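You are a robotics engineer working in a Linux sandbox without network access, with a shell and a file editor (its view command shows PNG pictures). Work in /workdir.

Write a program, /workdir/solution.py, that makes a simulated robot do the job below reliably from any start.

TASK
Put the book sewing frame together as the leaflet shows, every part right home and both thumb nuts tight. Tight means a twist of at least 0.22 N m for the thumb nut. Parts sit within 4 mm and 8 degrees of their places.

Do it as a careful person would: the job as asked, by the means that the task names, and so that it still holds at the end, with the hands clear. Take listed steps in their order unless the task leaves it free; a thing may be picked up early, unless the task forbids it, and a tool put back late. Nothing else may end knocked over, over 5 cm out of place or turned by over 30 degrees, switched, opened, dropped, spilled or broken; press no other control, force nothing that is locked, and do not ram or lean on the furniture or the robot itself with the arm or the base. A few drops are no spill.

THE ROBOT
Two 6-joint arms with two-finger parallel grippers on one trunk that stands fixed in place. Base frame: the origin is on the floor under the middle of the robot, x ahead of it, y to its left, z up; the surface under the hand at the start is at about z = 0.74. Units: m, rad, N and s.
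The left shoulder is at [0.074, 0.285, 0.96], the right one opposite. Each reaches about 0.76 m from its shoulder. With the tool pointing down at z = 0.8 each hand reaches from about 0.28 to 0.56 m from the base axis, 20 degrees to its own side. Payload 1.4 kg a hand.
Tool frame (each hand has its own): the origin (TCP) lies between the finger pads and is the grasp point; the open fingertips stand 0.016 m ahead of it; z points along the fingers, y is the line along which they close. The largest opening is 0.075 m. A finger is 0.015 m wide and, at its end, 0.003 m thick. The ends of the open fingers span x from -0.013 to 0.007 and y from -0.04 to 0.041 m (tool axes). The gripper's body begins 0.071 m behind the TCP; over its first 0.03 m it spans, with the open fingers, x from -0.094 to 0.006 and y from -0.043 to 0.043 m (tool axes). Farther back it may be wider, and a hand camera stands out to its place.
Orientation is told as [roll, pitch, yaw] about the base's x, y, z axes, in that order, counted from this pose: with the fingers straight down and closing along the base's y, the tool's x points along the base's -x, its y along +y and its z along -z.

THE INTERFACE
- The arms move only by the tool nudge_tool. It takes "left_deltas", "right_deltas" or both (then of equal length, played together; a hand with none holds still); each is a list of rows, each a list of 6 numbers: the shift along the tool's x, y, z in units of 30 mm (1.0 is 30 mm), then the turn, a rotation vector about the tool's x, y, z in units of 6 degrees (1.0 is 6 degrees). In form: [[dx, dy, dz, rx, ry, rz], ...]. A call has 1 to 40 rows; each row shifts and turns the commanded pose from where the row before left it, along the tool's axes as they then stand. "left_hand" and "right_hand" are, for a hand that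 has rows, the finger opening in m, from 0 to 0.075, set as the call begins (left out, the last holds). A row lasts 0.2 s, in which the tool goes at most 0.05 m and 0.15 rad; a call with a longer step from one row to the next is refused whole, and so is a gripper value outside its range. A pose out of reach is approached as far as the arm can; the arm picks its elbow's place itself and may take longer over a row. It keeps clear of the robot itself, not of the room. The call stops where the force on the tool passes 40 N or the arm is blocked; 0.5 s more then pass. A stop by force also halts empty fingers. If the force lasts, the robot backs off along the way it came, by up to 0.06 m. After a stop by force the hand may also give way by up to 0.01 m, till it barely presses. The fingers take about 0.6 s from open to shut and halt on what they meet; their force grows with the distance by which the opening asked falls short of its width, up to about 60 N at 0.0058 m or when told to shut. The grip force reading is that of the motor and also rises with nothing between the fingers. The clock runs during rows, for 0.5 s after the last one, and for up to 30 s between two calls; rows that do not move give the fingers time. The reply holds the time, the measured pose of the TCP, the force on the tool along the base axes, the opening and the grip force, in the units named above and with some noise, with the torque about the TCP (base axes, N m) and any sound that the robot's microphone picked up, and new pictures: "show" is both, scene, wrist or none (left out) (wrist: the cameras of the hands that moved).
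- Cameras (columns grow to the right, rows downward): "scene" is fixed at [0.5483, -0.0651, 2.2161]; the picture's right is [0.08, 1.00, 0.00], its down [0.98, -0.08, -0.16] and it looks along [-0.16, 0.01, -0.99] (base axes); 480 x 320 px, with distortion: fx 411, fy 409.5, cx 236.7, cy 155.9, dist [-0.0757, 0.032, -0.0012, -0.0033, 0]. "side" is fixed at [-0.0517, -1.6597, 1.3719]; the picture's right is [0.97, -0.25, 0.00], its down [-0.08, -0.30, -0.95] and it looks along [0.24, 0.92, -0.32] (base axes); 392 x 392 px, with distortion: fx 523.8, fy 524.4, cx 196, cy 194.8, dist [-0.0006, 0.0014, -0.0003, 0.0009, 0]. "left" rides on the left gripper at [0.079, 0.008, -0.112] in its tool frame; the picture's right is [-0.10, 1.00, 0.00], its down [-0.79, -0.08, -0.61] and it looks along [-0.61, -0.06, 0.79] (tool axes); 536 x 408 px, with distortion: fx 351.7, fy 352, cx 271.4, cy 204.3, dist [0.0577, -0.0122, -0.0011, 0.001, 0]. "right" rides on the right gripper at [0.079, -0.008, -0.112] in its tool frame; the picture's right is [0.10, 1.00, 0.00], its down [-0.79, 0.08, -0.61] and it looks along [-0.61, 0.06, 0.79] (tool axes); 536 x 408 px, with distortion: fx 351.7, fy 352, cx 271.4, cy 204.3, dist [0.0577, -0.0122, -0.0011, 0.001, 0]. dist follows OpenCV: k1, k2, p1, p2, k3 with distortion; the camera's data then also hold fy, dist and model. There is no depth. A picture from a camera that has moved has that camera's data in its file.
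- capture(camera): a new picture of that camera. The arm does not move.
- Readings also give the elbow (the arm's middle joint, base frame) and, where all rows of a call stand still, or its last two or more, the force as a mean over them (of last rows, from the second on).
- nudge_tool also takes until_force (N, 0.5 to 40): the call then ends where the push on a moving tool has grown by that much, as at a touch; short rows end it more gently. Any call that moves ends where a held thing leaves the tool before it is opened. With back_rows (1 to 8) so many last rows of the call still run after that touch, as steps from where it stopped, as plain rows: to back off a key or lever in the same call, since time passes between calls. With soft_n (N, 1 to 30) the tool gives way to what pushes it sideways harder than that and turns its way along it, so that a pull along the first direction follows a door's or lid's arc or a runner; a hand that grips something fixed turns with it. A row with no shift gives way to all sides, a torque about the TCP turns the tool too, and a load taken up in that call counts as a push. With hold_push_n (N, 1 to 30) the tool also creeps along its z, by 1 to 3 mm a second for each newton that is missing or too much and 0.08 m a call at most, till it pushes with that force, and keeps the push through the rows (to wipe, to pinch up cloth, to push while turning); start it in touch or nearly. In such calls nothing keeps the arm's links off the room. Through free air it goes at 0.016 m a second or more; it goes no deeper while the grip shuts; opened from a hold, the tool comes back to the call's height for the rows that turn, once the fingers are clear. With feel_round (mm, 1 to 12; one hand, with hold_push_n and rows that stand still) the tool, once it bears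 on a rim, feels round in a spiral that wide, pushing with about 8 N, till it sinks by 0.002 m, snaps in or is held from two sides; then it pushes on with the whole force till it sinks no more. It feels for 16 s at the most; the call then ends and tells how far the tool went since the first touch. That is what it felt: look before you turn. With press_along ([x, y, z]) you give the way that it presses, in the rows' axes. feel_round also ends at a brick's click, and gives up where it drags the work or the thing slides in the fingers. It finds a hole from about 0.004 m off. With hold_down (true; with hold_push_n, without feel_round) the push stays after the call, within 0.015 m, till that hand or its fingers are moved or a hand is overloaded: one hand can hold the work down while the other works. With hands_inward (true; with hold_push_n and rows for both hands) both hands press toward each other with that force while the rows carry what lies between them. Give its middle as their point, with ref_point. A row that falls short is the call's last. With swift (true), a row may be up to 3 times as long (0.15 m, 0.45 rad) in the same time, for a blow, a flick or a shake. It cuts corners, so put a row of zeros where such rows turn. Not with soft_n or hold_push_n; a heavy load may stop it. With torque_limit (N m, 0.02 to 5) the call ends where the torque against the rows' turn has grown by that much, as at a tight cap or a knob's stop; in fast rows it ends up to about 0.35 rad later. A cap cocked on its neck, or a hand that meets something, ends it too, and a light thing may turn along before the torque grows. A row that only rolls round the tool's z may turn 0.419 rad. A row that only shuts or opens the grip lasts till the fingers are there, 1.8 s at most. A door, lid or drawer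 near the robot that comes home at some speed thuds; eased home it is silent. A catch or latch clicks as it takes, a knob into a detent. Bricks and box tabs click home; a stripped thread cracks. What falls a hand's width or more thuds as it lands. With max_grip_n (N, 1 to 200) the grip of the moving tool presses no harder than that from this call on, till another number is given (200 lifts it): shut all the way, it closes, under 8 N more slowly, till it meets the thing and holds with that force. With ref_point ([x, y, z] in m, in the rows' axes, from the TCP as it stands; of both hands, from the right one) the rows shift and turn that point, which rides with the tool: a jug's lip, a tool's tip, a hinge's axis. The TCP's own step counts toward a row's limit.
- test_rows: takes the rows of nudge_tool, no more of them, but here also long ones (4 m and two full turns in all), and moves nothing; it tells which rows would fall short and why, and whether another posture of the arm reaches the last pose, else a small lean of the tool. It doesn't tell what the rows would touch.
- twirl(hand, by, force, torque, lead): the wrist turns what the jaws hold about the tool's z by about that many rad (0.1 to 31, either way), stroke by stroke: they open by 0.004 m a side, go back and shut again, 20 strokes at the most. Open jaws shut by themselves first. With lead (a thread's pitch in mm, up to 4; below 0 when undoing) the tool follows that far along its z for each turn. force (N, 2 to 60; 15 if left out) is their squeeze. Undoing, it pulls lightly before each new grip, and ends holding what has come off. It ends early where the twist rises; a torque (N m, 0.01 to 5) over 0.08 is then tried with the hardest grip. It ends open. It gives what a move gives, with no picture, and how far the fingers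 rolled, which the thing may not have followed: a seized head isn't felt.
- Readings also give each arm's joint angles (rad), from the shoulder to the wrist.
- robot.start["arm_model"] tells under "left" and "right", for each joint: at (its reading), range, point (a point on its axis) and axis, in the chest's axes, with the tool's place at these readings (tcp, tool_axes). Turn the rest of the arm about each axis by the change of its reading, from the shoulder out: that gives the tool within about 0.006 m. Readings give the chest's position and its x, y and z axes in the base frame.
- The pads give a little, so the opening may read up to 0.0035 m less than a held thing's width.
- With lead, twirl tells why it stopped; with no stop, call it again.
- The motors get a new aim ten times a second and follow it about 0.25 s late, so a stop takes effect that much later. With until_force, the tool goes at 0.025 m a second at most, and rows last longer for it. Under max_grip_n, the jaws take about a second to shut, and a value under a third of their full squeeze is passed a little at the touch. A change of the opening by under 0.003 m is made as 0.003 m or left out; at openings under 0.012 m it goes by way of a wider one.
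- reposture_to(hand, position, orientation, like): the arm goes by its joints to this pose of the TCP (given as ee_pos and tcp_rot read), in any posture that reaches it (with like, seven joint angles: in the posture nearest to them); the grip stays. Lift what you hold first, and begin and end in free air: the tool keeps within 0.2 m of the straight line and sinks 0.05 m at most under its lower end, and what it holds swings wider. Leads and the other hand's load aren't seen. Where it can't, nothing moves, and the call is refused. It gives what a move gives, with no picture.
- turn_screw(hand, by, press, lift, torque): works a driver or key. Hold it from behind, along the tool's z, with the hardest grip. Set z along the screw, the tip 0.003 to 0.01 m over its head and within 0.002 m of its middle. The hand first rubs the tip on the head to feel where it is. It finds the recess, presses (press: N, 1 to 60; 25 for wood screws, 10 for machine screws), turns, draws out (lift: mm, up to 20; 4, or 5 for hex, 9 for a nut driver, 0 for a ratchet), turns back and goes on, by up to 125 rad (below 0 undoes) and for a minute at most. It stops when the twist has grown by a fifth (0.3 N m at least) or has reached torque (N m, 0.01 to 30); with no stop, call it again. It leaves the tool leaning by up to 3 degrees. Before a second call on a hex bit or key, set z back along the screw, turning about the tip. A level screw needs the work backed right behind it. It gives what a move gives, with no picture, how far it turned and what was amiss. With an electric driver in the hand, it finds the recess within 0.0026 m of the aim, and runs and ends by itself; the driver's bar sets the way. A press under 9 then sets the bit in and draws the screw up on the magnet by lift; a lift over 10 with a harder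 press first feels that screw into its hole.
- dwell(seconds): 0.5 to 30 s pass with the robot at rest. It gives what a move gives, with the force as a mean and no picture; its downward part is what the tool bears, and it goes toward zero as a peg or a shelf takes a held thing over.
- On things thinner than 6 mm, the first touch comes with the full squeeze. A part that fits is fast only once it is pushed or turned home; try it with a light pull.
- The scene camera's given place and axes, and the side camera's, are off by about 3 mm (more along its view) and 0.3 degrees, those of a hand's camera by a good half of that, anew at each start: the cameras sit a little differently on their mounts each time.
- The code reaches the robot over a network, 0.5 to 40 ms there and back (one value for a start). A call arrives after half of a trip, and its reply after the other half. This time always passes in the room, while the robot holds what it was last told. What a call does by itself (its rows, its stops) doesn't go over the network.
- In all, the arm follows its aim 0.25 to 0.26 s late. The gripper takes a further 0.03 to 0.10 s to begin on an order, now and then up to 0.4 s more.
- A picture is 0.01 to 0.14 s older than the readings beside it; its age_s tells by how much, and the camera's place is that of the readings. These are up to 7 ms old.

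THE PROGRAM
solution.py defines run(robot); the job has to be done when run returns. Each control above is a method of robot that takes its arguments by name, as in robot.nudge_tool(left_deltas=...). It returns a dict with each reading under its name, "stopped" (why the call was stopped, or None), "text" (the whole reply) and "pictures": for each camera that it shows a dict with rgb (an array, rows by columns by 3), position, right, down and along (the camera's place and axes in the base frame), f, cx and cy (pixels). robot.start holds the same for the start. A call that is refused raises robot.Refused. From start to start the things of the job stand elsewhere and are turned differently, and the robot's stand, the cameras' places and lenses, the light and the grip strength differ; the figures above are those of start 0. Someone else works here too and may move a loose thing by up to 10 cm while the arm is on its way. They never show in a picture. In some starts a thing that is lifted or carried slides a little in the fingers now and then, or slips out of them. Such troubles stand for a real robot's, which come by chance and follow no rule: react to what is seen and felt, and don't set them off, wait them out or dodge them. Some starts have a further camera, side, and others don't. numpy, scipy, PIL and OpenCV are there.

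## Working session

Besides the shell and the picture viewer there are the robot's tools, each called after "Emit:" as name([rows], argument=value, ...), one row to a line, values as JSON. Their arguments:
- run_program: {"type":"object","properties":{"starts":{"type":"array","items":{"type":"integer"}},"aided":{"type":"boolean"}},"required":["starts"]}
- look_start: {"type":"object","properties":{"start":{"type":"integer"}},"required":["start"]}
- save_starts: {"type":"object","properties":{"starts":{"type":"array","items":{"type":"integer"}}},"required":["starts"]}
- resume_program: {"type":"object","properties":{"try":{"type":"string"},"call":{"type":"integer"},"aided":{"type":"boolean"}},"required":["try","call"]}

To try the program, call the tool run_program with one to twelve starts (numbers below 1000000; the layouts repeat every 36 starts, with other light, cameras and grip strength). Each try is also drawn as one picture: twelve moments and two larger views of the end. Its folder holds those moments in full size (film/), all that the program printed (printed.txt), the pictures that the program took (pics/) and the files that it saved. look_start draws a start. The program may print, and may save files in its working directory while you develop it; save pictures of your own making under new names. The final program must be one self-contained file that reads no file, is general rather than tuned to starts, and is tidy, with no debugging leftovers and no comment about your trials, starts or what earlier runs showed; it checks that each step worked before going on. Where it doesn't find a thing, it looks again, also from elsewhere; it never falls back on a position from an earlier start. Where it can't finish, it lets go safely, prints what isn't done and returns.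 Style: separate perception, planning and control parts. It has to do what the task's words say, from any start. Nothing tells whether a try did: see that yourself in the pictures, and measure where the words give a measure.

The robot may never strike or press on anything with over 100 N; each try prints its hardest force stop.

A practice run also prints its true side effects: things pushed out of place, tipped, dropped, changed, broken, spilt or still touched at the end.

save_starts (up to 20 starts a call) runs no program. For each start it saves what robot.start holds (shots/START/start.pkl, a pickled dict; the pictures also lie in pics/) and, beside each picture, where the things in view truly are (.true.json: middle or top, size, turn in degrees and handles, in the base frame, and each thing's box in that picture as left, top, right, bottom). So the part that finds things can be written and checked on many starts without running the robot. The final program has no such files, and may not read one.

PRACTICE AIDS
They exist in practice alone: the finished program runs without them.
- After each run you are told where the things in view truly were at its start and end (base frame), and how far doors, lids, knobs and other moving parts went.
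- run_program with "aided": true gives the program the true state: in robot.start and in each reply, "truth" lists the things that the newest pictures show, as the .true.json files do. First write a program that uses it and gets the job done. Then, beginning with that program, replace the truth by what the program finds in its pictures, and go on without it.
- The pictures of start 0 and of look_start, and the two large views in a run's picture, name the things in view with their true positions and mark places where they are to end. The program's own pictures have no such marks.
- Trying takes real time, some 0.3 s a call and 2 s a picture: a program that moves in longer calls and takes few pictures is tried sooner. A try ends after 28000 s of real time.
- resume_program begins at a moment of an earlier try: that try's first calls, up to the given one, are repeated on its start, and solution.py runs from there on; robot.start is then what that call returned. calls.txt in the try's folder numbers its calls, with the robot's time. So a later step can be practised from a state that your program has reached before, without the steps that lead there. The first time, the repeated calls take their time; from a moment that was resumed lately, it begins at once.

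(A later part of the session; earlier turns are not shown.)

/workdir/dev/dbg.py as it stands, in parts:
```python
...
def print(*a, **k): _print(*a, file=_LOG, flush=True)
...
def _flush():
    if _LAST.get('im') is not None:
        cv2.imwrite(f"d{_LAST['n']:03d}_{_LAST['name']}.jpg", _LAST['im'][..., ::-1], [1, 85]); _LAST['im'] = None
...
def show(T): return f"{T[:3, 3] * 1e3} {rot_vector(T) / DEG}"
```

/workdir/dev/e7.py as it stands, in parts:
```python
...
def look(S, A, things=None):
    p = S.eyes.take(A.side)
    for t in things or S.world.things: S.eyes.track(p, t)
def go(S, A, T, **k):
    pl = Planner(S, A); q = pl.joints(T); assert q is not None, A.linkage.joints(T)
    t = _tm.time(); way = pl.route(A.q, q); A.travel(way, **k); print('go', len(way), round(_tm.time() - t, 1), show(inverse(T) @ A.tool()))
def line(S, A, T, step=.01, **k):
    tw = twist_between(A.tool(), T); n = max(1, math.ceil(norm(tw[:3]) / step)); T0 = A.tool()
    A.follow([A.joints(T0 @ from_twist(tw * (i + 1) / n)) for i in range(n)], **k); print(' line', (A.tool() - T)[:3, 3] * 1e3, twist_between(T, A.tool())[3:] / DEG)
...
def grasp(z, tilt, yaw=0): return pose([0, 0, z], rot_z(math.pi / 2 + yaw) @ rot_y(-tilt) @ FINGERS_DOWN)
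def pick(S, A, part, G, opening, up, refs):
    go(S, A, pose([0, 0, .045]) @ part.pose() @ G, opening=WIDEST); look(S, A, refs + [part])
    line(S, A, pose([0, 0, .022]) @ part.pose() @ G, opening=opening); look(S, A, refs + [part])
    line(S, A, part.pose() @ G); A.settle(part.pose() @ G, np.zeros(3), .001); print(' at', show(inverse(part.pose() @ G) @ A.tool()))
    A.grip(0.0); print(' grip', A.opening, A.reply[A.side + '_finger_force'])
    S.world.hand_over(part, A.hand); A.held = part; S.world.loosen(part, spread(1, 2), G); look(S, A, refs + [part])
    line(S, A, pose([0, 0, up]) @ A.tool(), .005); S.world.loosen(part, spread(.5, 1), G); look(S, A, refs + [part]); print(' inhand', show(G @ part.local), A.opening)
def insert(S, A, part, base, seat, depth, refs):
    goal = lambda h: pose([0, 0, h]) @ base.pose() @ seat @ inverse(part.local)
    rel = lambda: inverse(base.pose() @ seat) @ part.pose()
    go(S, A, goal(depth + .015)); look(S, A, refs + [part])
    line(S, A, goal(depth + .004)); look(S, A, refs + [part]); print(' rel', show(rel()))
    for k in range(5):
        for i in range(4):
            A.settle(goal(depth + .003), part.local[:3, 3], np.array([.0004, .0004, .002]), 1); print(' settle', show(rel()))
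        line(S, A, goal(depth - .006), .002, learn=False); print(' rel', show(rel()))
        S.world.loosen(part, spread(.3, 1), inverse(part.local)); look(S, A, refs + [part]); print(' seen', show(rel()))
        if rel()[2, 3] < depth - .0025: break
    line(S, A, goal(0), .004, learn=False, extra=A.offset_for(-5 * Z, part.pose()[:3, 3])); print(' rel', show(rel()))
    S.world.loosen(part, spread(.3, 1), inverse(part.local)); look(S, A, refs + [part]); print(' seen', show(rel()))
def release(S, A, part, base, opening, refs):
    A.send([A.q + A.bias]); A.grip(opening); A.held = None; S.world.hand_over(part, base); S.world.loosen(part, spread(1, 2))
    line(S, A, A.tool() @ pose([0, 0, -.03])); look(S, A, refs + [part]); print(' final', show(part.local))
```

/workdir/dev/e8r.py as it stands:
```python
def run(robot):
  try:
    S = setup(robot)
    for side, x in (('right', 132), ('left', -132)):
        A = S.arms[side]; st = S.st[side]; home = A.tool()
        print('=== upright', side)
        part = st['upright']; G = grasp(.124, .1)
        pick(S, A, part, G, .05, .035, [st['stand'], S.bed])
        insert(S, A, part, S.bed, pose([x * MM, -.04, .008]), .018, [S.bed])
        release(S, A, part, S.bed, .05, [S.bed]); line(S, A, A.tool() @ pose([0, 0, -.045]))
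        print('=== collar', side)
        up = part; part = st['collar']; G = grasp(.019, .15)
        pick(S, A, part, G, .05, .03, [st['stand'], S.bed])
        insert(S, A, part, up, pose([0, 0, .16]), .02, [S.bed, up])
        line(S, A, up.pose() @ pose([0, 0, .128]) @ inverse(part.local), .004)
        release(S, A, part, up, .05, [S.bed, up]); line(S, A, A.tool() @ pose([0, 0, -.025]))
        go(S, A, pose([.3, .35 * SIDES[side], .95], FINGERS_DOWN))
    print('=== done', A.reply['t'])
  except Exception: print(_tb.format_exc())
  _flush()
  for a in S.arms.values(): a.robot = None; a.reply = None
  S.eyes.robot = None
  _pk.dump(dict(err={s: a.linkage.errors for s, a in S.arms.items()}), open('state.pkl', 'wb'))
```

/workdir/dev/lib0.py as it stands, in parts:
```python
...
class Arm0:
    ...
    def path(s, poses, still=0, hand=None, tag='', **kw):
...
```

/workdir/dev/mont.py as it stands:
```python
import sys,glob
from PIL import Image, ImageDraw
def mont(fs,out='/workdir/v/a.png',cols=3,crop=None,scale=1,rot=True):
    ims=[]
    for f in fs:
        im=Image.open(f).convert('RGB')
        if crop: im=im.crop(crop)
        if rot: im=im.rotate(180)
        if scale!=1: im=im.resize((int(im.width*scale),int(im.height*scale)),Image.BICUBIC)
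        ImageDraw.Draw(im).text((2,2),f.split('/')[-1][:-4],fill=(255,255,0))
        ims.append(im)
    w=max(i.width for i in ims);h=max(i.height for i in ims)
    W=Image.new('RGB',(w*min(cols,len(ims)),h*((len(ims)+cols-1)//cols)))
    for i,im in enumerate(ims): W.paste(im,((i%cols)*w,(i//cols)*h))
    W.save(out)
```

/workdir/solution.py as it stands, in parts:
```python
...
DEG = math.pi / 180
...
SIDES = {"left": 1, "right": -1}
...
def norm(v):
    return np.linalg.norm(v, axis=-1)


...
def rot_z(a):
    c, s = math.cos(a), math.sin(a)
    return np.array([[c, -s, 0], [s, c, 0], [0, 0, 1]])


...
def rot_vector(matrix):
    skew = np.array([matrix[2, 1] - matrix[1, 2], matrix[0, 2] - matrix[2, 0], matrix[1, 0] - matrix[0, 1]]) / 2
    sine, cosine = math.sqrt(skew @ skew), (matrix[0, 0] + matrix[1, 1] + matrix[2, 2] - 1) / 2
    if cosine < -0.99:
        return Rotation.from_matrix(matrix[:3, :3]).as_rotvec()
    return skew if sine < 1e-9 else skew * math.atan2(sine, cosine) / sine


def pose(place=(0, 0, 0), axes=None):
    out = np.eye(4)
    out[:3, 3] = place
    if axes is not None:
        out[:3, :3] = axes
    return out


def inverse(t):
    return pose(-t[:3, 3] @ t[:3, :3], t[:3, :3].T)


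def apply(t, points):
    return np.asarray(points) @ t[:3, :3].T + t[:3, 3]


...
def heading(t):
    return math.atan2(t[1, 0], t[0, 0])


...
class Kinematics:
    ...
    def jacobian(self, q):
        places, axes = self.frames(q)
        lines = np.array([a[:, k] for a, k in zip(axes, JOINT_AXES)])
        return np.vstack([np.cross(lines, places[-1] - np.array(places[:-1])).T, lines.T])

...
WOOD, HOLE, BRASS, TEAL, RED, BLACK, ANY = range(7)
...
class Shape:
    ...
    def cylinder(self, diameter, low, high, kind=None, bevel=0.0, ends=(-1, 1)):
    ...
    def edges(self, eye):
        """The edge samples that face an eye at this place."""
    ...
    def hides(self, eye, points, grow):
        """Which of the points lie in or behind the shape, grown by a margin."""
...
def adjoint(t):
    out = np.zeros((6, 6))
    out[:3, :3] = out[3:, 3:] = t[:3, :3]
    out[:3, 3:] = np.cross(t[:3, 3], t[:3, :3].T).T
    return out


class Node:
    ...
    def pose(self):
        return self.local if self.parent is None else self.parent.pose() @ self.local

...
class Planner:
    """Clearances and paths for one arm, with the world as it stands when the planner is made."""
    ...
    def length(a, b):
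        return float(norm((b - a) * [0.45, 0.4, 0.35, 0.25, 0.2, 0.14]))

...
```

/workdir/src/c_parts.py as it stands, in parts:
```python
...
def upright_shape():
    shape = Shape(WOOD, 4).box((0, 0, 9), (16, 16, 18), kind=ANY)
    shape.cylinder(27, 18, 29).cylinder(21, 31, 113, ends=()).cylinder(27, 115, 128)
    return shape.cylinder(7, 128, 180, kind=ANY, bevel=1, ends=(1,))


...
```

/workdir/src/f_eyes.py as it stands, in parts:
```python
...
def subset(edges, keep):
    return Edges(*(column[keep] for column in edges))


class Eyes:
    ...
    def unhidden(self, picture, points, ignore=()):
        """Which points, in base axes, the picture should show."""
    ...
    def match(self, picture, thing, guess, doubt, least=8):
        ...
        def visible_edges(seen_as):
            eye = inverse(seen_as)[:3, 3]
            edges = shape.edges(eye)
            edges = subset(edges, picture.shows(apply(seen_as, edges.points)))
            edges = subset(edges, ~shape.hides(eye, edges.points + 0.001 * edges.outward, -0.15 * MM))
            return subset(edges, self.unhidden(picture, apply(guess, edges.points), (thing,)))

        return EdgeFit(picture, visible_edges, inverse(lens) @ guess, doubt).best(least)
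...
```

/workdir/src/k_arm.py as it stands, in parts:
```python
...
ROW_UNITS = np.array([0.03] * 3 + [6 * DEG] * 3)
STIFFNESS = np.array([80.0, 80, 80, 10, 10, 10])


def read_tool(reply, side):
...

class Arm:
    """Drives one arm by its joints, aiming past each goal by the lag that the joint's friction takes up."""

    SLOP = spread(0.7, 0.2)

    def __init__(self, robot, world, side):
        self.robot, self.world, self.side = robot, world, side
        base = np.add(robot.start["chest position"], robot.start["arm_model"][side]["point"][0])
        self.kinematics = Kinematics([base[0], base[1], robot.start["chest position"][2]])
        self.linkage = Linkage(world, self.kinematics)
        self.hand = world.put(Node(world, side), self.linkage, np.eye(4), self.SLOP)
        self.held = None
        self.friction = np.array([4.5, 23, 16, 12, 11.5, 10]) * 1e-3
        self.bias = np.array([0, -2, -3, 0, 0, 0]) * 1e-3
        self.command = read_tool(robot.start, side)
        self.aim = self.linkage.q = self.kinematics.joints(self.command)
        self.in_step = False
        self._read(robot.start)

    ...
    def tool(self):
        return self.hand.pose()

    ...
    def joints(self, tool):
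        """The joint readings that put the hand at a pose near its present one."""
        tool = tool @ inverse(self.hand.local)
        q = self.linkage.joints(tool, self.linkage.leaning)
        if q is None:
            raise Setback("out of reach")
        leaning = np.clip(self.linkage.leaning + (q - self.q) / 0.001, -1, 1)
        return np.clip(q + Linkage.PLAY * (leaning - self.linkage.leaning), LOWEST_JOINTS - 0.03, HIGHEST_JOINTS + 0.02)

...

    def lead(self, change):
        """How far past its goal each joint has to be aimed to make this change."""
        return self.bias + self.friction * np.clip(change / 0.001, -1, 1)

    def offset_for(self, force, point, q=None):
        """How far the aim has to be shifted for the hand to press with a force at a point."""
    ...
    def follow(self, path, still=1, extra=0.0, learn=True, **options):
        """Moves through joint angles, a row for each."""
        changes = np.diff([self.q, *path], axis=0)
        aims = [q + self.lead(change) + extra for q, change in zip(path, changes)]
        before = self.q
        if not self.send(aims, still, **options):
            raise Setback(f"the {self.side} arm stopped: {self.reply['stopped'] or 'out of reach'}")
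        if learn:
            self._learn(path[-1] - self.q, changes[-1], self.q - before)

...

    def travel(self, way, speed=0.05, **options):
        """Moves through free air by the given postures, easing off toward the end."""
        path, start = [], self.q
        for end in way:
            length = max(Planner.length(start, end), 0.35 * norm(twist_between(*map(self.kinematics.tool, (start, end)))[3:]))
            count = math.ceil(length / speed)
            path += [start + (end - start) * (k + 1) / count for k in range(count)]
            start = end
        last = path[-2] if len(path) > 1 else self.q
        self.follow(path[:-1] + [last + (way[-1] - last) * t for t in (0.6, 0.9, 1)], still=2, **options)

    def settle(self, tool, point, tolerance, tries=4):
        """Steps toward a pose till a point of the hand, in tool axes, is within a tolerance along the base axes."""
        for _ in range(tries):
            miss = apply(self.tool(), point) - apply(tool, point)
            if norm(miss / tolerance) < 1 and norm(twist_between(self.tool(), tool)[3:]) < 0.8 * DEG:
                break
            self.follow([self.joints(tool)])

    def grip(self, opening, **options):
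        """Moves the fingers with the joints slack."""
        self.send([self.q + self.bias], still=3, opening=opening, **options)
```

```bash
cd /workdir; grep -v '^    p' runs/011_start22/log.txt | head -70; grep -E 'upright (True|False)' runs/011_start22/log.txt | head -12
```

```text
=== upright right
go 3 1.3 [0.2 2.6 2.2] [-0.1  0.4  0.3]
 line [-1.7 -0.2 -1.9] [-0.   0.4  0.1]
 line [-0.5 -1.9  0.3] [ 0.1 -0.1  0.2]
 at [ 0.6 -2.7  0.7] [0.  0.1 0.4]
 grip 0.0256 57.2
 line [-0.5  0.1 -1.7] [ 0.   0.2 -0.1]
 inhand [-1.4  0.3  2.1] [0.8 0.8 1.2] 0.0256
go 3 2.0 [-1.  -0.4 -0.8] [-0.2  0.2  0.4]
 line [-0.9  0.7 -2.1] [ 0.1  0.2 -0.2]
 rel [-0.3 -2.2 19.1] [-0.4 -0.1  0.3]
 settle [ 1.3 -0.2 19.3] [-0.2 -0.2 -0.2]
 settle [-2.1  1.  21.2] [0.3 0.1 0.2]
 settle [ 3.5 -0.5 20.7] [-0.3 -0.1 -0.5]
 settle [-3.2 -1.1 21.4] [0.  0.  0.5]
 line [ 1.5 -0.8  5.7] [-0.1 -0.2  0.2]
 rel [ 0.7  1.9 17.7] [ 0.2  0.1 -0.2]
 seen [-0.   2.2 18.1] [ 0.3  0.2 -0.1]
 settle [-0.2 -1.5 21.2] [-0.2 -0.1  0.1]
 settle [ 1.3  0.4 20.3] [-0.   0.  -0.2]
 settle [-1.7 -0.2 22.1] [ 0.1 -0.   0.2]
 settle [ 2.   1.  21.7] [ 0.   0.1 -0.4]
 line [-0.7  2.   2. ] [-0.1 -0.1 -0.2]
 rel [-2.2 -0.3 14. ] [0.1 0.1 0.2]
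 seen [-0.9  0.1 14.1] [0.1 0.  0.2]
 line [ 0.8 -0.1 -0.1] [-0.   0.6  0.1]
 rel [ 0.  -0.5 -0. ] [-0.6  0.1 -0.1]
 seen [-0.7 -0.6  0.1] [-0.6  0.2  0. ]
 line [-0.6  0.3 -1.6] [-0.   0.  -0.2]
 final [130.7 -40.9   8.9] [-0.6  0.2  0.1]
 line [-0.3 -0.6  0.8] [-0.1 -0.2 -0.1]
=== collar right
go 3 1.5 [-1.9 -0.6 -2. ] [ 0.3 -0.5  0. ]
 line [-1.   0.3 -0.9] [0.1 0.3 0.1]
 line [-0.5  0.1 -0.6] [0.1 0.3 0. ]
 at [0.6 0.  0.5] [0.1 0.3 0. ]
 grip 0.0288 57.1
 line [ 0.9 -0.1  0.7] [-0.  -0.1 -0. ]
 inhand [ 0.  -0.7  1.1] [-0.2 -0.1  0.1] 0.0288
go 3 3.0 [-1.5  2.5 -3.6] [-1.  -0.9 -0.4]
 line [ 0.2 -0.3 -0.4] [0.1 0.4 0.2]
 rel [ 0.4 -0.4 23.3] [-0.4 -0.1 -0.3]
 settle [-2.8 -1.7 19.4] [-0.2 -0.2  0.4]
 settle [ 0.9 -0.5 21.6] [-0.2 -0.1 -0.2]
 settle [-0.7 -1.  23.9] [-0.2  0.   0.1]
 settle [ 1.7  0.6 24. ] [ 0.4  0.  -0.2]
 line [0.1 0.3 5.3] [-0.1 -0.2 -0. ]
 rel [-0.5 -0.1 19.3] [0.2 0.1 0. ]
 seen [ 0.5  0.4 19.2] [ 0.2 -0.  -0.1]
 settle [-0.   0.4 23.4] [ 0.3  0.1 -0. ]
 settle [-0.7 -0.2 25.3] [0.1 0.  0.1]
 settle [ 0.3  0.2 22.5] [ 0.1  0.  -0.1]
 settle [-0.6 -0.2 22.2] [0.1 0.  0. ]
 line [ 0.8 -0.4  0.8] [-0.  -0.1  0.1]
 rel [ 0.4  0.6 14.8] [ 0.1  0.  -0.1]
 seen [-0.4  0.4 14.2] [ 0. -0.  0.]
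 line [-2.9 -1.3 -3.8] [ 0.3  0.7 -0. ]
 rel [ 1.3 -3.1 -3.8] [-0.7 -0.3 -0. ]
 seen [ 1.4 -3.  -3.8] [-0.6 -1.   0. ]
 line [ 0.5 -0.4  2.1] [-0.1  0.   0.3]
 line [-0.3  1.5  0.6] [-0.   0.1 -0.1]
 final [  0.6   0.2 126.9] [ 1.  -0.3  1.4]
 line [-0.4 -1.2 -0.9] [ 0.1  0.2 -0. ]
go 3 1.5 [ 0.  -0.6 -1.7] [ 0.5 -0.4 -0.1]
=== upright left
go 3 1.5 [ 2.6 -1.1  1.3] [-0.1  0.7 -0.4]
 line [-1.6  1.1  0.5] [-0.   0.2 -0.4]
 line [-0.2  0.6  0.4] [-0.   0.4 -0.1]
 at [ 0.1  0.6 -0.4] [-0.   0.4 -0.1]
 grip 0.0256 57.2
    p3 upright False 0.45/112 [ 0.1 -0.2  0.5] [ 0.1 -0.3 -0.1]
    p4 upright False 0.49/114 [ 0.  -0.3  0.4] [-0.1 -0.1 -0.1]
    p5 upright False 0.43/92 [ 0.  -6.3 -0.2] [-3.6  0.9  0.1]
    p6 upright True 0.57/101 [0.  0.3 1.4] [0.6 1.  0.9]
    p7 upright False 0.22/104 [ 0.1  0.1 -0.1] [-0. -0. -0.]
    p8 upright False 0.17/104 [ 0.   0.2 -0.2] [-0.   0.  -0.1]
    p9 upright False 0.24/104 [ 0.4 -2.6 -0.1] [-1.4 -0.2  0. ]
    p10 upright False 0.22/100 [ 1.3 -1.9 -0.3] [-1.3 -0.5 -0.5]
    p11 upright False 0.21/95 [-0.3 -7.6 -0.7] [-4.4  0.2  0.1]
    p12 upright False 0.24/113 [ 1.1  0.6 -0.5] [ 0.3 -0.  -0. ]
    p17 upright False 0.08/94 [-4.  -0.8  0.1] [-5.7  1.3  0.1]
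    p18 upright False 0.24/89 [20.3 -2.5  0.3] [-0.3 -4.5  0.1]
```

View /workdir/runs/011_start22/film.png

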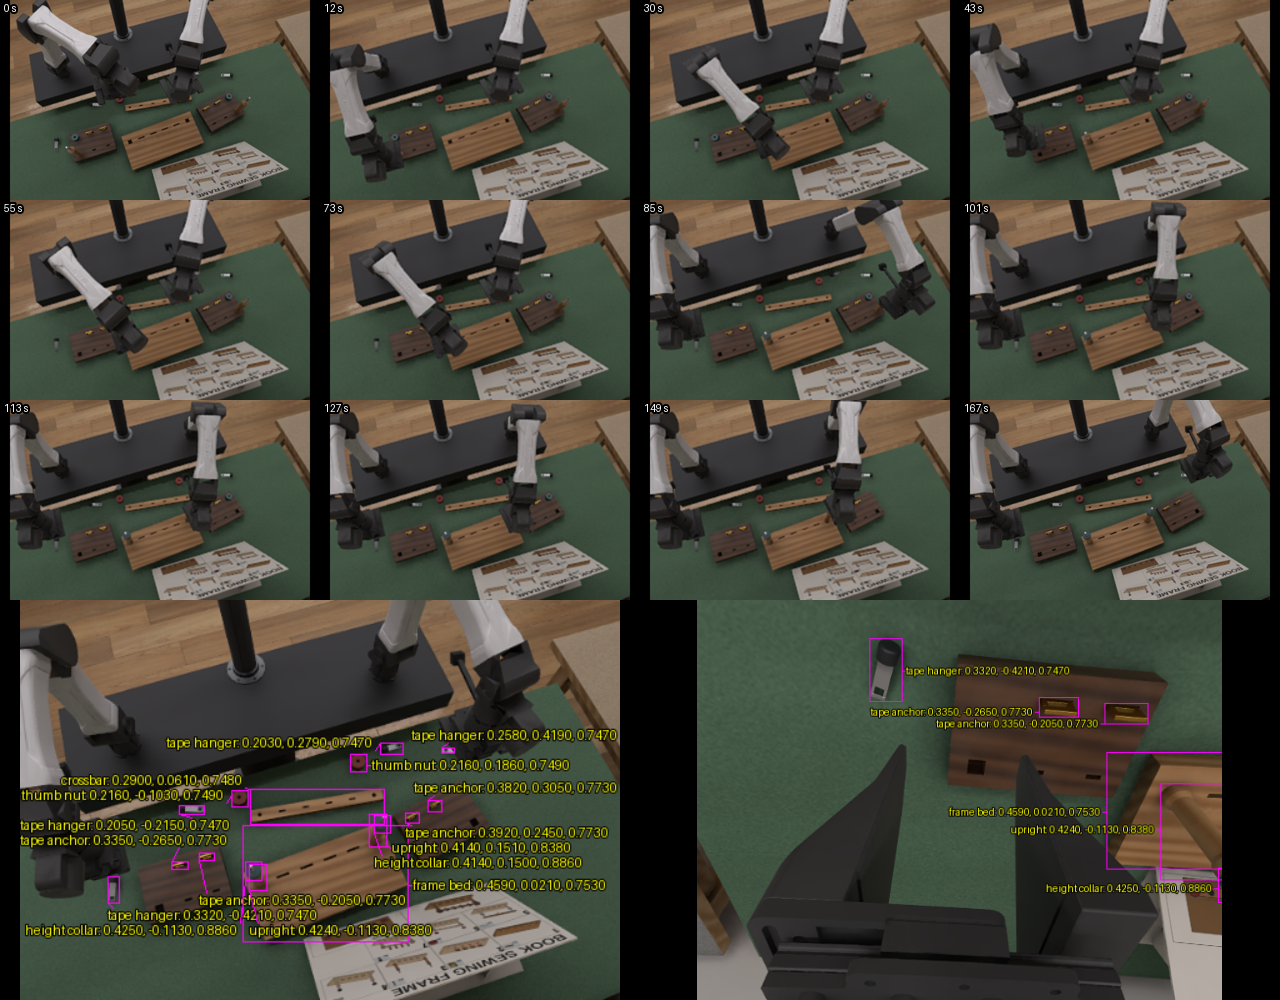

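```bash
cd /workdir; python -c "
import sys; sys.path.insert(0,'dev')
from mont import mont
mont([f'runs/011_start22/d{n:03d}_right.jpg' for n in (3,4,6,8,17,19)],cols=3,scale=.5)"
```

```text
(no output)
```

View /workdir/v/a.png

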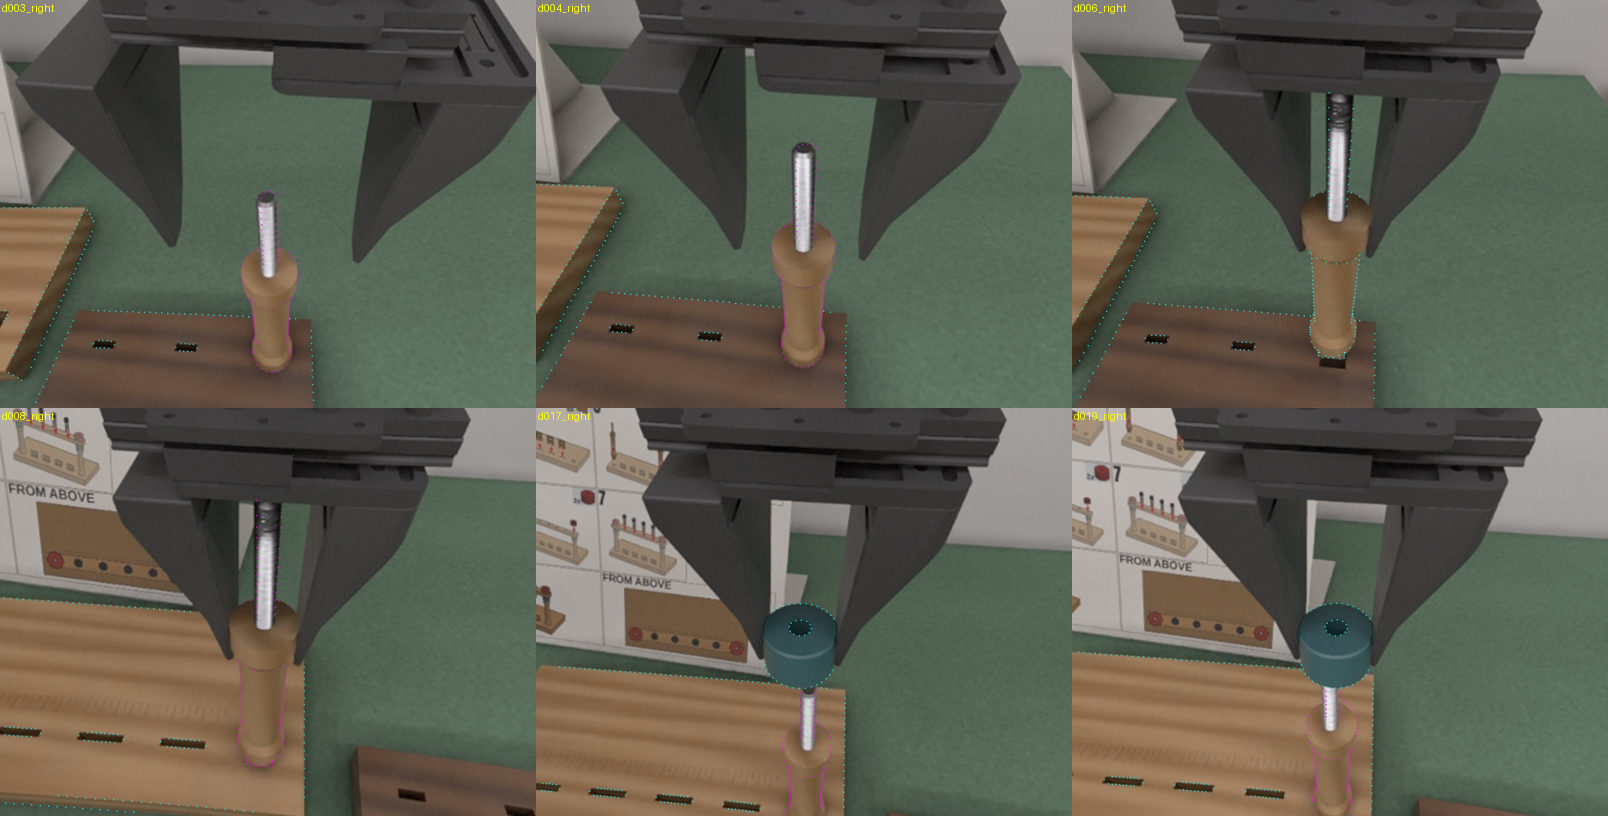

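```bash
cd /workdir; cat dev/e6.py dev/p6.py; ls runs/009_start2 runs/008_start0; tail -5 runs/011_start22/calls.txt
```

```text
def run(robot):
    rng = np.random.default_rng(0)
    for side in ('right',):
        A = Arm0(robot, side); A.verbose = False
        A.sync([0.40, 0.12*SG[side], 0.86], rpy2R([0, -0.2, 0])); A.go(A.p, still=3)
        q0 = A.qc(); D = np.array([6, 21, 18, 15, 13, 10])*1e-3; B = np.array([0, 0, -4, 0, 0, 0])*1e-3
        for mode in ('step', 'pulse', 'ramp'):
            for i in range(70):
                q = A.q(); s = np.sign(q0-q+rng.normal(size=6)*0.02); a = B+s*(D+rng.uniform(-0.002, 0.02, 6)*(1.5 if mode == 'pulse' else 1))
                if mode == 'step': A.path([fk(side, q+a)], still=1, tag=mode)
                elif mode == 'pulse': A.path([fk(side, q+a), fk(side, q+B)], tag=mode)
                else: A.path([fk(side, q+B+s*D+(a-B-s*D)*k/5) for k in range(6)], still=1, tag=mode)
                LOG[-1].update(q=q, a=a)
    save()
from lib0 import *
import glob
L=pickle.load(open(sorted(glob.glob('../runs/*/log.pkl'))[-1],'rb'))
im=np.full((660,1440,3),255,np.uint8)
for m,mode in enumerate(('step','pulse','ramp')):
    E=[e for e in L if e['tag']==mode]
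    for j in range(6):
        ox,oy=120+240*j,110+220*m
        for k in range(-40,41,10):
            cv2.line(im,(ox+int(k*2.3),oy-100),(ox+int(k*2.3),oy+100),(200,200,200) if k else (0,0,0))
            if abs(k)<=20: cv2.line(im,(ox-110,oy+k*5),(ox+110,oy+k*5),(200,200,200) if k else (0,0,0))
        for e in E:
            s=e['side'];q=ik(s,e['r'][s+'_ee_pos'],rpy2R(e['r'][s+'_tcp_rot']))
            cv2.circle(im,(ox+int(e['a'][j]*2300),oy-int((q-e['q'])[j]*5000)),2,(0,0,255),-1)
cv2.imwrite('../v/a.png',im)
runs/008_start0:
calls.txt
film
film.png
log.pkl
pics
printed.txt
solution.py

runs/009_start2:
calls.txt
film
film.png
log.pkl
pics
printed.txt
solution.py
150 160.8 s nudge_tool
151 162.3 s nudge_tool
152 162.3 s capture
153 163.9 s nudge_tool
154 167.1 s nudge_tool
```

```bash
cd /workdir/dev; python p6.py
```

```text
(no output)
```

View /workdir/v/a.png

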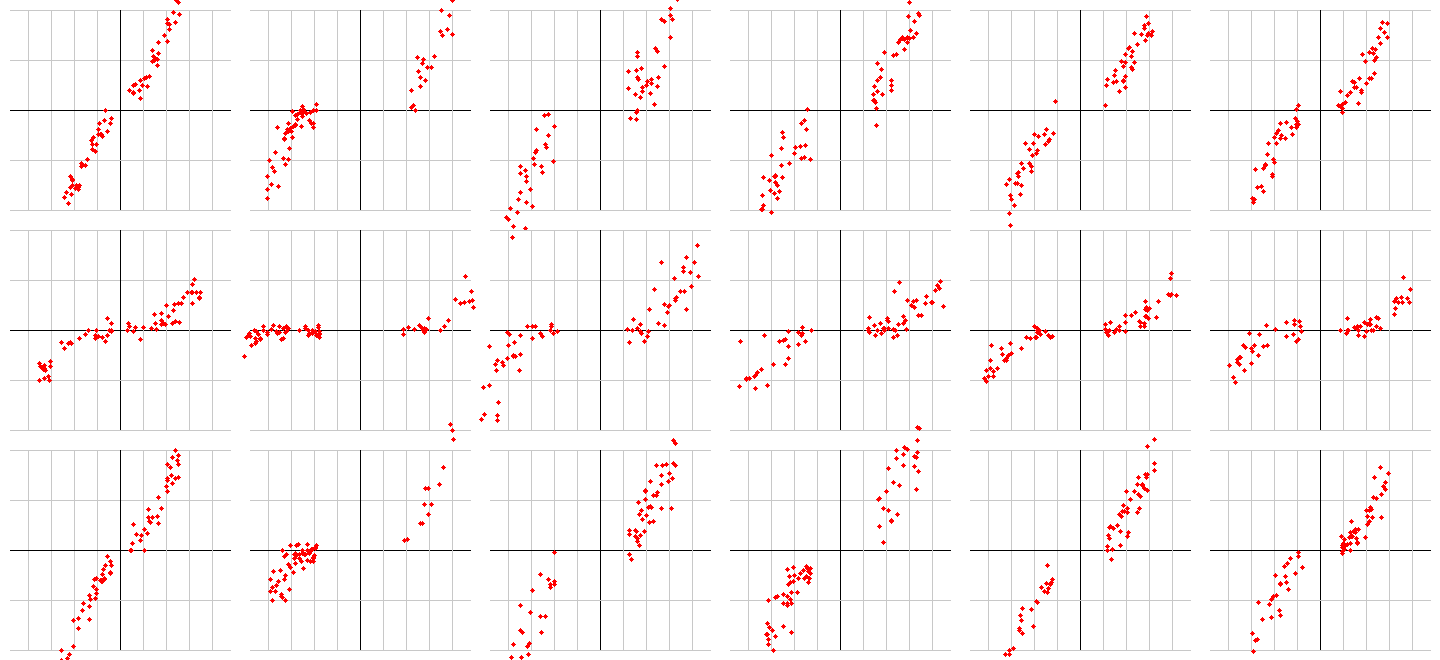

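```bash
cd /workdir; python - <<'E'
import re
def sub(f,a,b):
    s=open(f).read(); assert a in s,(f,a); open(f,'w').write(s.replace(a,b,1))
f='src/k_arm.py'
sub(f,'''class Arm:
''','''class Lag:
    """Learns how far each joint trails its aim: a bias from gravity, and friction against the way it goes."""

    DOUBT = np.array([[1, 6, 5, 3, 2, 1], [1.5, 6, 4, 3, 3, 3]]).T * 1e-3

    def __init__(self):
        self.parts = np.array([[0, -2, -3, 0, 0, 0], [4.5, 23, 16, 11, 11, 9.5]]).T * 1e-3
        self.covariance = self.DOUBT[:, :, None] ** 2 * np.eye(2)

    def lead(self, change):
        """How far past its goal each joint has to be aimed to make this change."""
        return self.parts[:, 0] + self.parts[:, 1] * np.clip(change / 0.0005, -1, 1)

    def forget(self, distance):
        self.covariance += min(1.0, distance / 0.25) * ((0.6 * self.DOUBT[:, :, None]) ** 2 * np.eye(2) - self.covariance)

    def learn(self, change, miss):
        for k in np.flatnonzero(abs(change) > 0.0005):
            row = np.array([1, np.sign(change[k])])
            cross = self.covariance[k] @ row
            gain = cross / (row @ cross + SCATTER[k] ** 2)
            self.parts[k] += gain * np.clip(miss[k], -0.012, 0.012)
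            self.covariance[k] -= np.outer(gain, cross)


class Arm:
''')
sub(f,'STIFFNESS = np.array([80.0, 80, 80, 10, 10, 10])\n','STIFFNESS = np.array([80.0, 80, 80, 10, 10, 10])\nSCATTER = np.array([1.8, 2.5, 2.5, 2.2, 1.8, 1.8]) * 1e-3\n')
sub(f,'''        self.friction = np.array([4.5, 23, 16, 12, 11.5, 10]) * 1e-3
        self.bias = np.array([0, -2, -3, 0, 0, 0]) * 1e-3
''','''        self.lag = Lag()
''')
sub(f,'''    def lead(self, change):
        """How far past its goal each joint has to be aimed to make this change."""
        return self.bias + self.friction * np.clip(change / 0.001, -1, 1)

''','')
sub(f,'q + self.lead(change) + extra','q + self.lag.lead(change) + extra')
s=open(f).read()
a=s.index("        if learn:\n"); b=s.index("    def travel")
s=s[:a]+'''        self.lag.forget(Planner.length(before, self.q) + 0.003)
        if learn:
            self.lag.learn(changes[-1], path[-1] - self.q)

'''+s[b:]
a=s.index("    def settle"); b=s.index("    def grip")
s=s[:a]+'''    def settle(self, tool, point, tolerance, tries=4):
        """Steps toward a pose, by as few joints as will do, till a point of the hand is within a twist's tolerance."""
        for _ in range(tries):
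            now = self.tool()
            miss = np.concatenate([apply(tool, point) - apply(now, point), rot_vector(tool @ inverse(now))]) / tolerance
            if norm(miss) < 1:
                break
            effect = adjoint(pose(-now[:3, :3] @ point)) @ self.kinematics.jacobian(self.q) / tolerance[:, None]
            options = []
            for used in itertools.product((0, 1), repeat=6):
                change = np.linalg.lstsq(effect * used, miss, rcond=None)[0] * used
                options.append((norm(effect @ change - miss) ** 2 + ((effect * SCATTER * used) ** 2).sum(), change))
            change = min(options, key=lambda option: option[0])[1]
            if not change.any():
                break
            self.follow([self._past_play(self.q + change)])

'''+s[b:]
s=s.replace('''        leaning = np.clip(self.linkage.leaning + (q - self.q) / 0.001, -1, 1)
''','''        return self._past_play(q)

    def _past_play(self, q):
        leaning = np.clip(self.linkage.leaning + (q - self.q) / 0.0005, -1, 1)
''').replace("self.q + self.bias","self.q + self.lag.lead(0)")
open(f,'w').write(s)
sub('src/c_parts.py','shape.cylinder(7, 128, 180, kind=ANY','shape.cylinder(7, 128, 180, kind=BLACK')
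sub('src/f_eyes.py','''            return subset(edges, self.unhidden(picture, apply(guess, edges.points), (thing,)))
''','''            edges = subset(edges, self.unhidden(picture, apply(guess, edges.points), (thing,)))
            beyond = eye + 30 * (edges.points + 0.001 * edges.outward - eye)
            on_wood = shape.hides(eye, beyond, 0)
            for other in self.world.things:
                if other is not thing and other.shape.kind == shape.kind == WOOD:
                    back = inverse(other.pose()) @ guess
                    on_wood |= other.shape.hides(apply(back, eye), apply(back, beyond), 0)
            return subset(edges, ~on_wood | (edges.kinds != WOOD))
''')
f='dev/e7.py'
s=open(f).read()
s=s.replace("A.q + A.bias","A.q + A.lag.lead(0)").replace("np.zeros(3), .001)","np.zeros(3), np.array([.001]*3+[DEG]*3))").replace("np.array([.0004, .0004, .002])","tol").replace("depth, refs):\n","depth, refs, tol=np.array([.0004, .0004, .002, .02, .02, .02])):\n")
s+='''
def save(S):
    r = S.eyes.robot
    for a in S.arms.values(): a.robot = None
    S.eyes.robot = None
    import types, sys
    class P(_pk.Pickler):
        def persistent_id(self, o): return o.__name__ if isinstance(o, type) and globals().get(o.__name__) is o else None
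    P(open('state.pkl', 'wb')).dump(S)
def load(robot, f):
    class U(_pk.Unpickler):
        def persistent_load(self, n): return globals()[n]
    S = U(f).load(); S.eyes.robot = robot
    for a in S.arms.values(): a.robot = robot
    return S
'''
open(f,'w').write(s)
f='dev/e8r.py'
s=open(f).read()
s=s[:s.index("    print('=== done'")]+'''    print('=== bar'); A = S.arms['right']; B = S.arms['left']; ups = [S.st[s][k] for s in SIDES for k in ('upright', 'collar')]
    G = grasp(.019, 0, math.pi / 2)
    pick(S, A, S.bar, G, .05, .03, [S.bed])
    insert(S, A, S.bar, S.bed, pose([0, -.04, .168]), .02, [S.bed] + ups, np.array([.0005, .0005, .002, .02, .01, .004]))
    line(S, A, S.bed.pose() @ pose([0, -.04, .156]) @ inverse(S.bar.local), .004)
    release(S, A, S.bar, S.bed, .05, [S.bed] + ups)
    print('=== nut'); nut = S.nut = min(S.nuts, key=lambda n: n.pose()[1, 3]); up = S.st['right']['upright']
    k = round((.45 - heading(nut.pose())) / (math.pi / 4) - .5); yaw = (k + .5) * math.pi / 4
    G = grasp(.02, 0, yaw - math.pi / 2)
    pick(S, A, nut, G, .055, .03, [S.bed])
    seat = pose([0, 0, .18], rot_z(math.pi / 2 + .45 - yaw)); part = nut
    goal = lambda h: pose([0, 0, h]) @ up.pose() @ seat @ inverse(part.local)
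    go(S, A, goal(.015)); look(S, A, [S.bed, S.bar, nut] + ups); line(S, A, goal(.004)); look(S, A, [S.bed, S.bar, nut] + ups)
    A.settle(goal(.003), part.local[:3, 3], np.array([.0004, .0004, .002, .02, .02, .02])); print(show(inverse(up.pose() @ seat) @ nut.pose())); S.seat = seat
    print('=== done', A.reply['t'])
  except Exception: print(_tb.format_exc())
  _flush(); save(S)
'''
open(f,'w').write(s)
E
cat src/[a-k]_*.py dev/dbg.py dev/e7.py dev/e8r.py > solution.py; python -c "
import ast;ast.parse(open('solution.py').read())"
```

```text
(no output)
```

Emit:
run_program(starts=[22], aided=true)

```text
start 22: the program ran to its end; ended at 196 s after 171 calls; force stops 0; side effects: frame crossbar is still touched; picture: runs/012_start22/film.png
truly, at the start (base frame, m): frame bed middle [0.459, 0.021, 0.753], turned -88.0 degrees; tape anchor middle [0.382, 0.305, 0.773], turned -81.0 degrees; tape hanger middle [0.203, 0.279, 0.747], turned 3.0 degrees; tape anchor middle [0.392, 0.245, 0.773], turned -81.0 degrees; tape hanger middle [0.258, 0.419, 0.747], turned 156.0 degrees; tape anchor middle [0.335, -0.265, 0.773], turned -90.0 degrees; tape hanger middle [0.205, -0.215, 0.747], turned -16.0 degrees; tape anchor middle [0.335, -0.205, 0.773], turned -90.0 degrees; tape hanger middle [0.332, -0.421, 0.747], turned -107.0 degrees; upright middle [0.446, 0.378, 0.84], turned -81.0 degrees; height collar middle [0.374, 0.366, 0.778], turned -81.0 degrees; upright middle [0.41, -0.327, 0.84], turned -90.0 degrees; height collar middle [0.337, -0.327, 0.778], turned -90.0 degrees; crossbar middle [0.29, 0.061, 0.748], turned -98.0 degrees; thumb nut middle [0.216, 0.186, 0.749], turned -15.0 degrees; thumb nut middle [0.216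, -0.103, 0.749], turned 71.0 degrees
truly, at the end (base frame, m): frame bed middle [0.459, 0.021, 0.753], turned -88.0 degrees; tape anchor middle [0.382, 0.304, 0.773], turned -81.0 degrees; tape hanger middle [0.203, 0.279, 0.747], turned 3.0 degrees; tape anchor middle [0.392, 0.245, 0.773], turned -81.0 degrees; tape hanger middle [0.258, 0.419, 0.747], turned 156.0 degrees; tape anchor middle [0.335, -0.265, 0.773], turned -90.0 degrees; tape hanger middle [0.205, -0.215, 0.747], turned -16.0 degrees; tape anchor middle [0.335, -0.205, 0.773], turned -90.0 degrees; tape hanger middle [0.332, -0.421, 0.747], turned -107.0 degrees; upright middle [0.499, 0.17, 0.779], turned -85.0 degrees; height collar middle [0.481, 0.117, 0.776], turned 149.0 degrees; upright middle [0.425, -0.113, 0.838], turned -88.0 degrees; height collar middle [0.358, 0.148, 0.754], turned -139.0 degrees; crossbar middle [0.291, 0.06, 0.768], turned -98.0 degrees; thumb nut middle [0.216, 0.186, 0.749], turned -15.0 degrees; thumb nut middle [0.216, -0.103, 0.749], turned 71.0 degrees
```

```bash
cd /workdir; grep -v '^    p' runs/012_start22/log.txt | grep -E '===|rel|seen|settle|!!|Error|File|final' | cut -c1-150 | awk 'p!=$0{print}{p=$0}' | head -120
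```

```text
=== upright right
 rel [-0.7 -1.3 20.7] [-0.5 -0.1  0.1]
 settle [ 0.2  0.  20.4] [-0.2 -0.3 -1.2]
 rel [ 1.7  0.8 12.1] [ 0.  -0.2 -0.3]
 seen [ 0.4  0.3 11.8] [-0.1 -0.1 -0.1]
 rel [-0.8 -1.8 -0.1] [-0.3 -0.1  0. ]
 seen [ 0.  -0.7  0.4] [-0.2 -0.  -0.1]
 final [126.  -40.9   9.7] [ 1.6  0.2 -0. ]
=== collar right
 rel [ 0.2  0.  22.6] [-0.1 -0.2  0.1]
 settle [ 0.   1.  22.9] [ 0.  -0.2 -0.9]
 settle [ 0.2  1.  22.9] [ 0.1 -0.2 -0.3]
 settle [ 0.   0.7 23. ] [-0.  -0.   0.2]
 rel [-0.4  1.7 18.6] [ 0.4  0.1 -0. ]
 seen [-0.6  1.7 18.3] [ 0.4  0.1 -0. ]
 settle [ 0.4 -0.4 19.1] [-0.  -0.1 -0. ]
 settle [ 0.2  0.1 22.4] [ 0.4  0.1 -0. ]
 settle [-0.2  0.3 23.6] [ 0.6  0.2 -0.5]
 settle [ 0.3  0.1 23.4] [ 0.6  0.2 -0.1]
 rel [-0.5  0.9 17.9] [ 0.3  0.3 -0.1]
 seen [-0.2  1.2 17.9] [ 0.4  0.2 -0.2]
 settle [-0.2  0.7 24.9] [ 1.   0.5 -0.5]
 settle [-0.1  0.5 21.9] [ 0.6  0.3 -0.4]
 rel [-0.6  0.4 17.9] [0.5 0.3 0.1]
 seen [-0.2  0.6 17.9] [ 0.7  0.2 -0. ]
 settle [-0.2  1.2 23.4] [1.3 0.5 0.1]
 settle [-0.2  1.  22.4] [1.2 0.5 0.1]
 settle [-0.3  1.3 22.8] [1.3 0.5 0.2]
 settle [-0.3  1.2 22.9] [1.2 0.5 0.1]
 rel [ 0.1  0.9 18.1] [ 0.6  0.3 -0.2]
 seen [-0.2  0.8 18. ] [ 0.6  0.4 -0.2]
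 settle [-0.2  0.6 19.2] [0.6 0.5 0.9]
 settle [-0.5  0.8 22.3] [1.1 0.7 1. ]
 settle [-0.2  0.7 22. ] [1.  0.6 1.4]
 rel [-0.1  1.5 17.8] [ 0.3  0.2 -0. ]
 seen [ 0.   1.7 17.9] [ 0.4  0.1 -0. ]
 rel [-1.3  1.9 16. ] [1.2 0.6 0. ]
 seen [-0.7  2.2 16.9] [ 1.5  0.4 -0.1]
 final [ -8.9  15.4 178.9] [6.1 3.2 0.4]
=== upright left
 rel [ 2.1  7.6 34.7] [ 3.9 -1.3  0.7]
 settle [ 5.  17.  33.9] [ 5.1 -1.5 -0.6]
 settle [ 5.  16.2 33.9] [ 4.8 -1.4 -0.5]
 settle [ 4.9 15.8 33.7] [ 4.4 -1.3 -0.2]
 settle [ 5.3 15.1 33.6] [ 4.  -1.1 -0.3]
 rel [ 3.9 16.3 32.6] [ 3.1 -1.4  0.4]
 seen [ 3.  18.8 33. ] [ 3.6 -1.3  0.7]
 settle [ 3.7 17.4 33.3] [ 2.8 -1.3  0.1]
 settle [ 3.9 16.7 33. ] [ 2. -1.  0.]
 settle [ 4.  15.6 32.9] [ 1.3 -0.8  0. ]
 settle [ 4.3 14.8 32.7] [ 0.4 -0.5 -0. ]
 rel [ 5.1 16.4 33.8] [ 3.9 -0.9 -0. ]
 seen [ 1.8  0.5 30.6] [-2.2  0.   1.7]
 settle [ 0.5  2.  31. ] [ 0.7 -1.1  0.6]
 settle [ 4.8 17.9 28. ] [ 2.3 -1.7  0.8]
 settle [ 3.6 22.9 26.4] [ 2.3 -1.4 -0.1]
 settle [ 3.6 22.5 26.4] [ 1.6 -1.4  0.1]
 rel [ 4.5 27.7 27.6] [ 5.2 -0.5  0.5]
 seen [ 3.8 28.  27.8] [ 5.3 -0.4  0.6]
 settle [ 2.3 21.7 27.4] [3.8 0.1 0.5]
 settle [ 2.2 19.2 27.6] [2.8 0.3 0.5]
 settle [ 2.2 16.9 27.7] [1.8 0.5 0.4]
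 settle [ 2.1 12.4 28.3] [0.6 0.6 0.3]
 rel [ 3.4 14.  29.1] [ 2.7 -1.6 -0.3]
 seen [ 3.  14.1 29. ] [ 2.7 -1.5 -0.2]
 settle [ 2.5 11.3 28.2] [ 1.3 -1.3 -0.2]
 settle [ 2.2 11.2 27.8] [ 0.4 -1.4  0.1]
 settle [ 3.  12.6 28.2] [ 0.6 -1.7  0.3]
 settle [ 3.  12.4 28.1] [ 0.9 -2.   0.3]
 rel [ 2.1 55.1 17.9] [ 8.6 -0.1  1.2]
 seen [ 2.6 58.9 19.9] [ 9.2 -0.2  1.4]
 rel [ 4.3 67.7 12.7] [10.2 -0.6  0.2]
 seen [ 4.3 67.7 12.7] [10.2 -0.6  0.2]
 final [-128.4   25.2   17.1] [ 9.4 -0.4  0.2]
=== collar left
 rel [-1.3  2.1 20. ] [-0.8  0.3  0.1]
 settle [ 5.6  2.5 22.5] [-0.7 -1.9 -0.1]
 settle [-1.9 -2.8 22.5] [-1.8 -0.1  0.1]
 settle [-0.1  2.8 22.2] [-0.6 -0.4 -0.5]
 settle [ 1.   5.7 22.2] [ 0.1 -0.9 -0.4]
 rel [ 1.  -0.2 11. ] [-0.2  0.3 -0.1]
 seen [ 1.1 -0.3 10.7] [-0.3  0.2 -0.1]
 rel [ -1.9 -16.4 -20.5] [-4.7 -0.1 -0.2]
 seen [ -1.  -16.8 -20.6] [-4.8 -0.2 -0.4]
  !! 178.2 ['heard: thud']
 final [  1.1  -2.3 126.8] [-0.2  0.2 -0.4]
=== bar
  File "solution.py", line 1233, in run
  File "solution.py", line 1185, in insert
  File "solution.py", line 1168, in go
AssertionError: None
```

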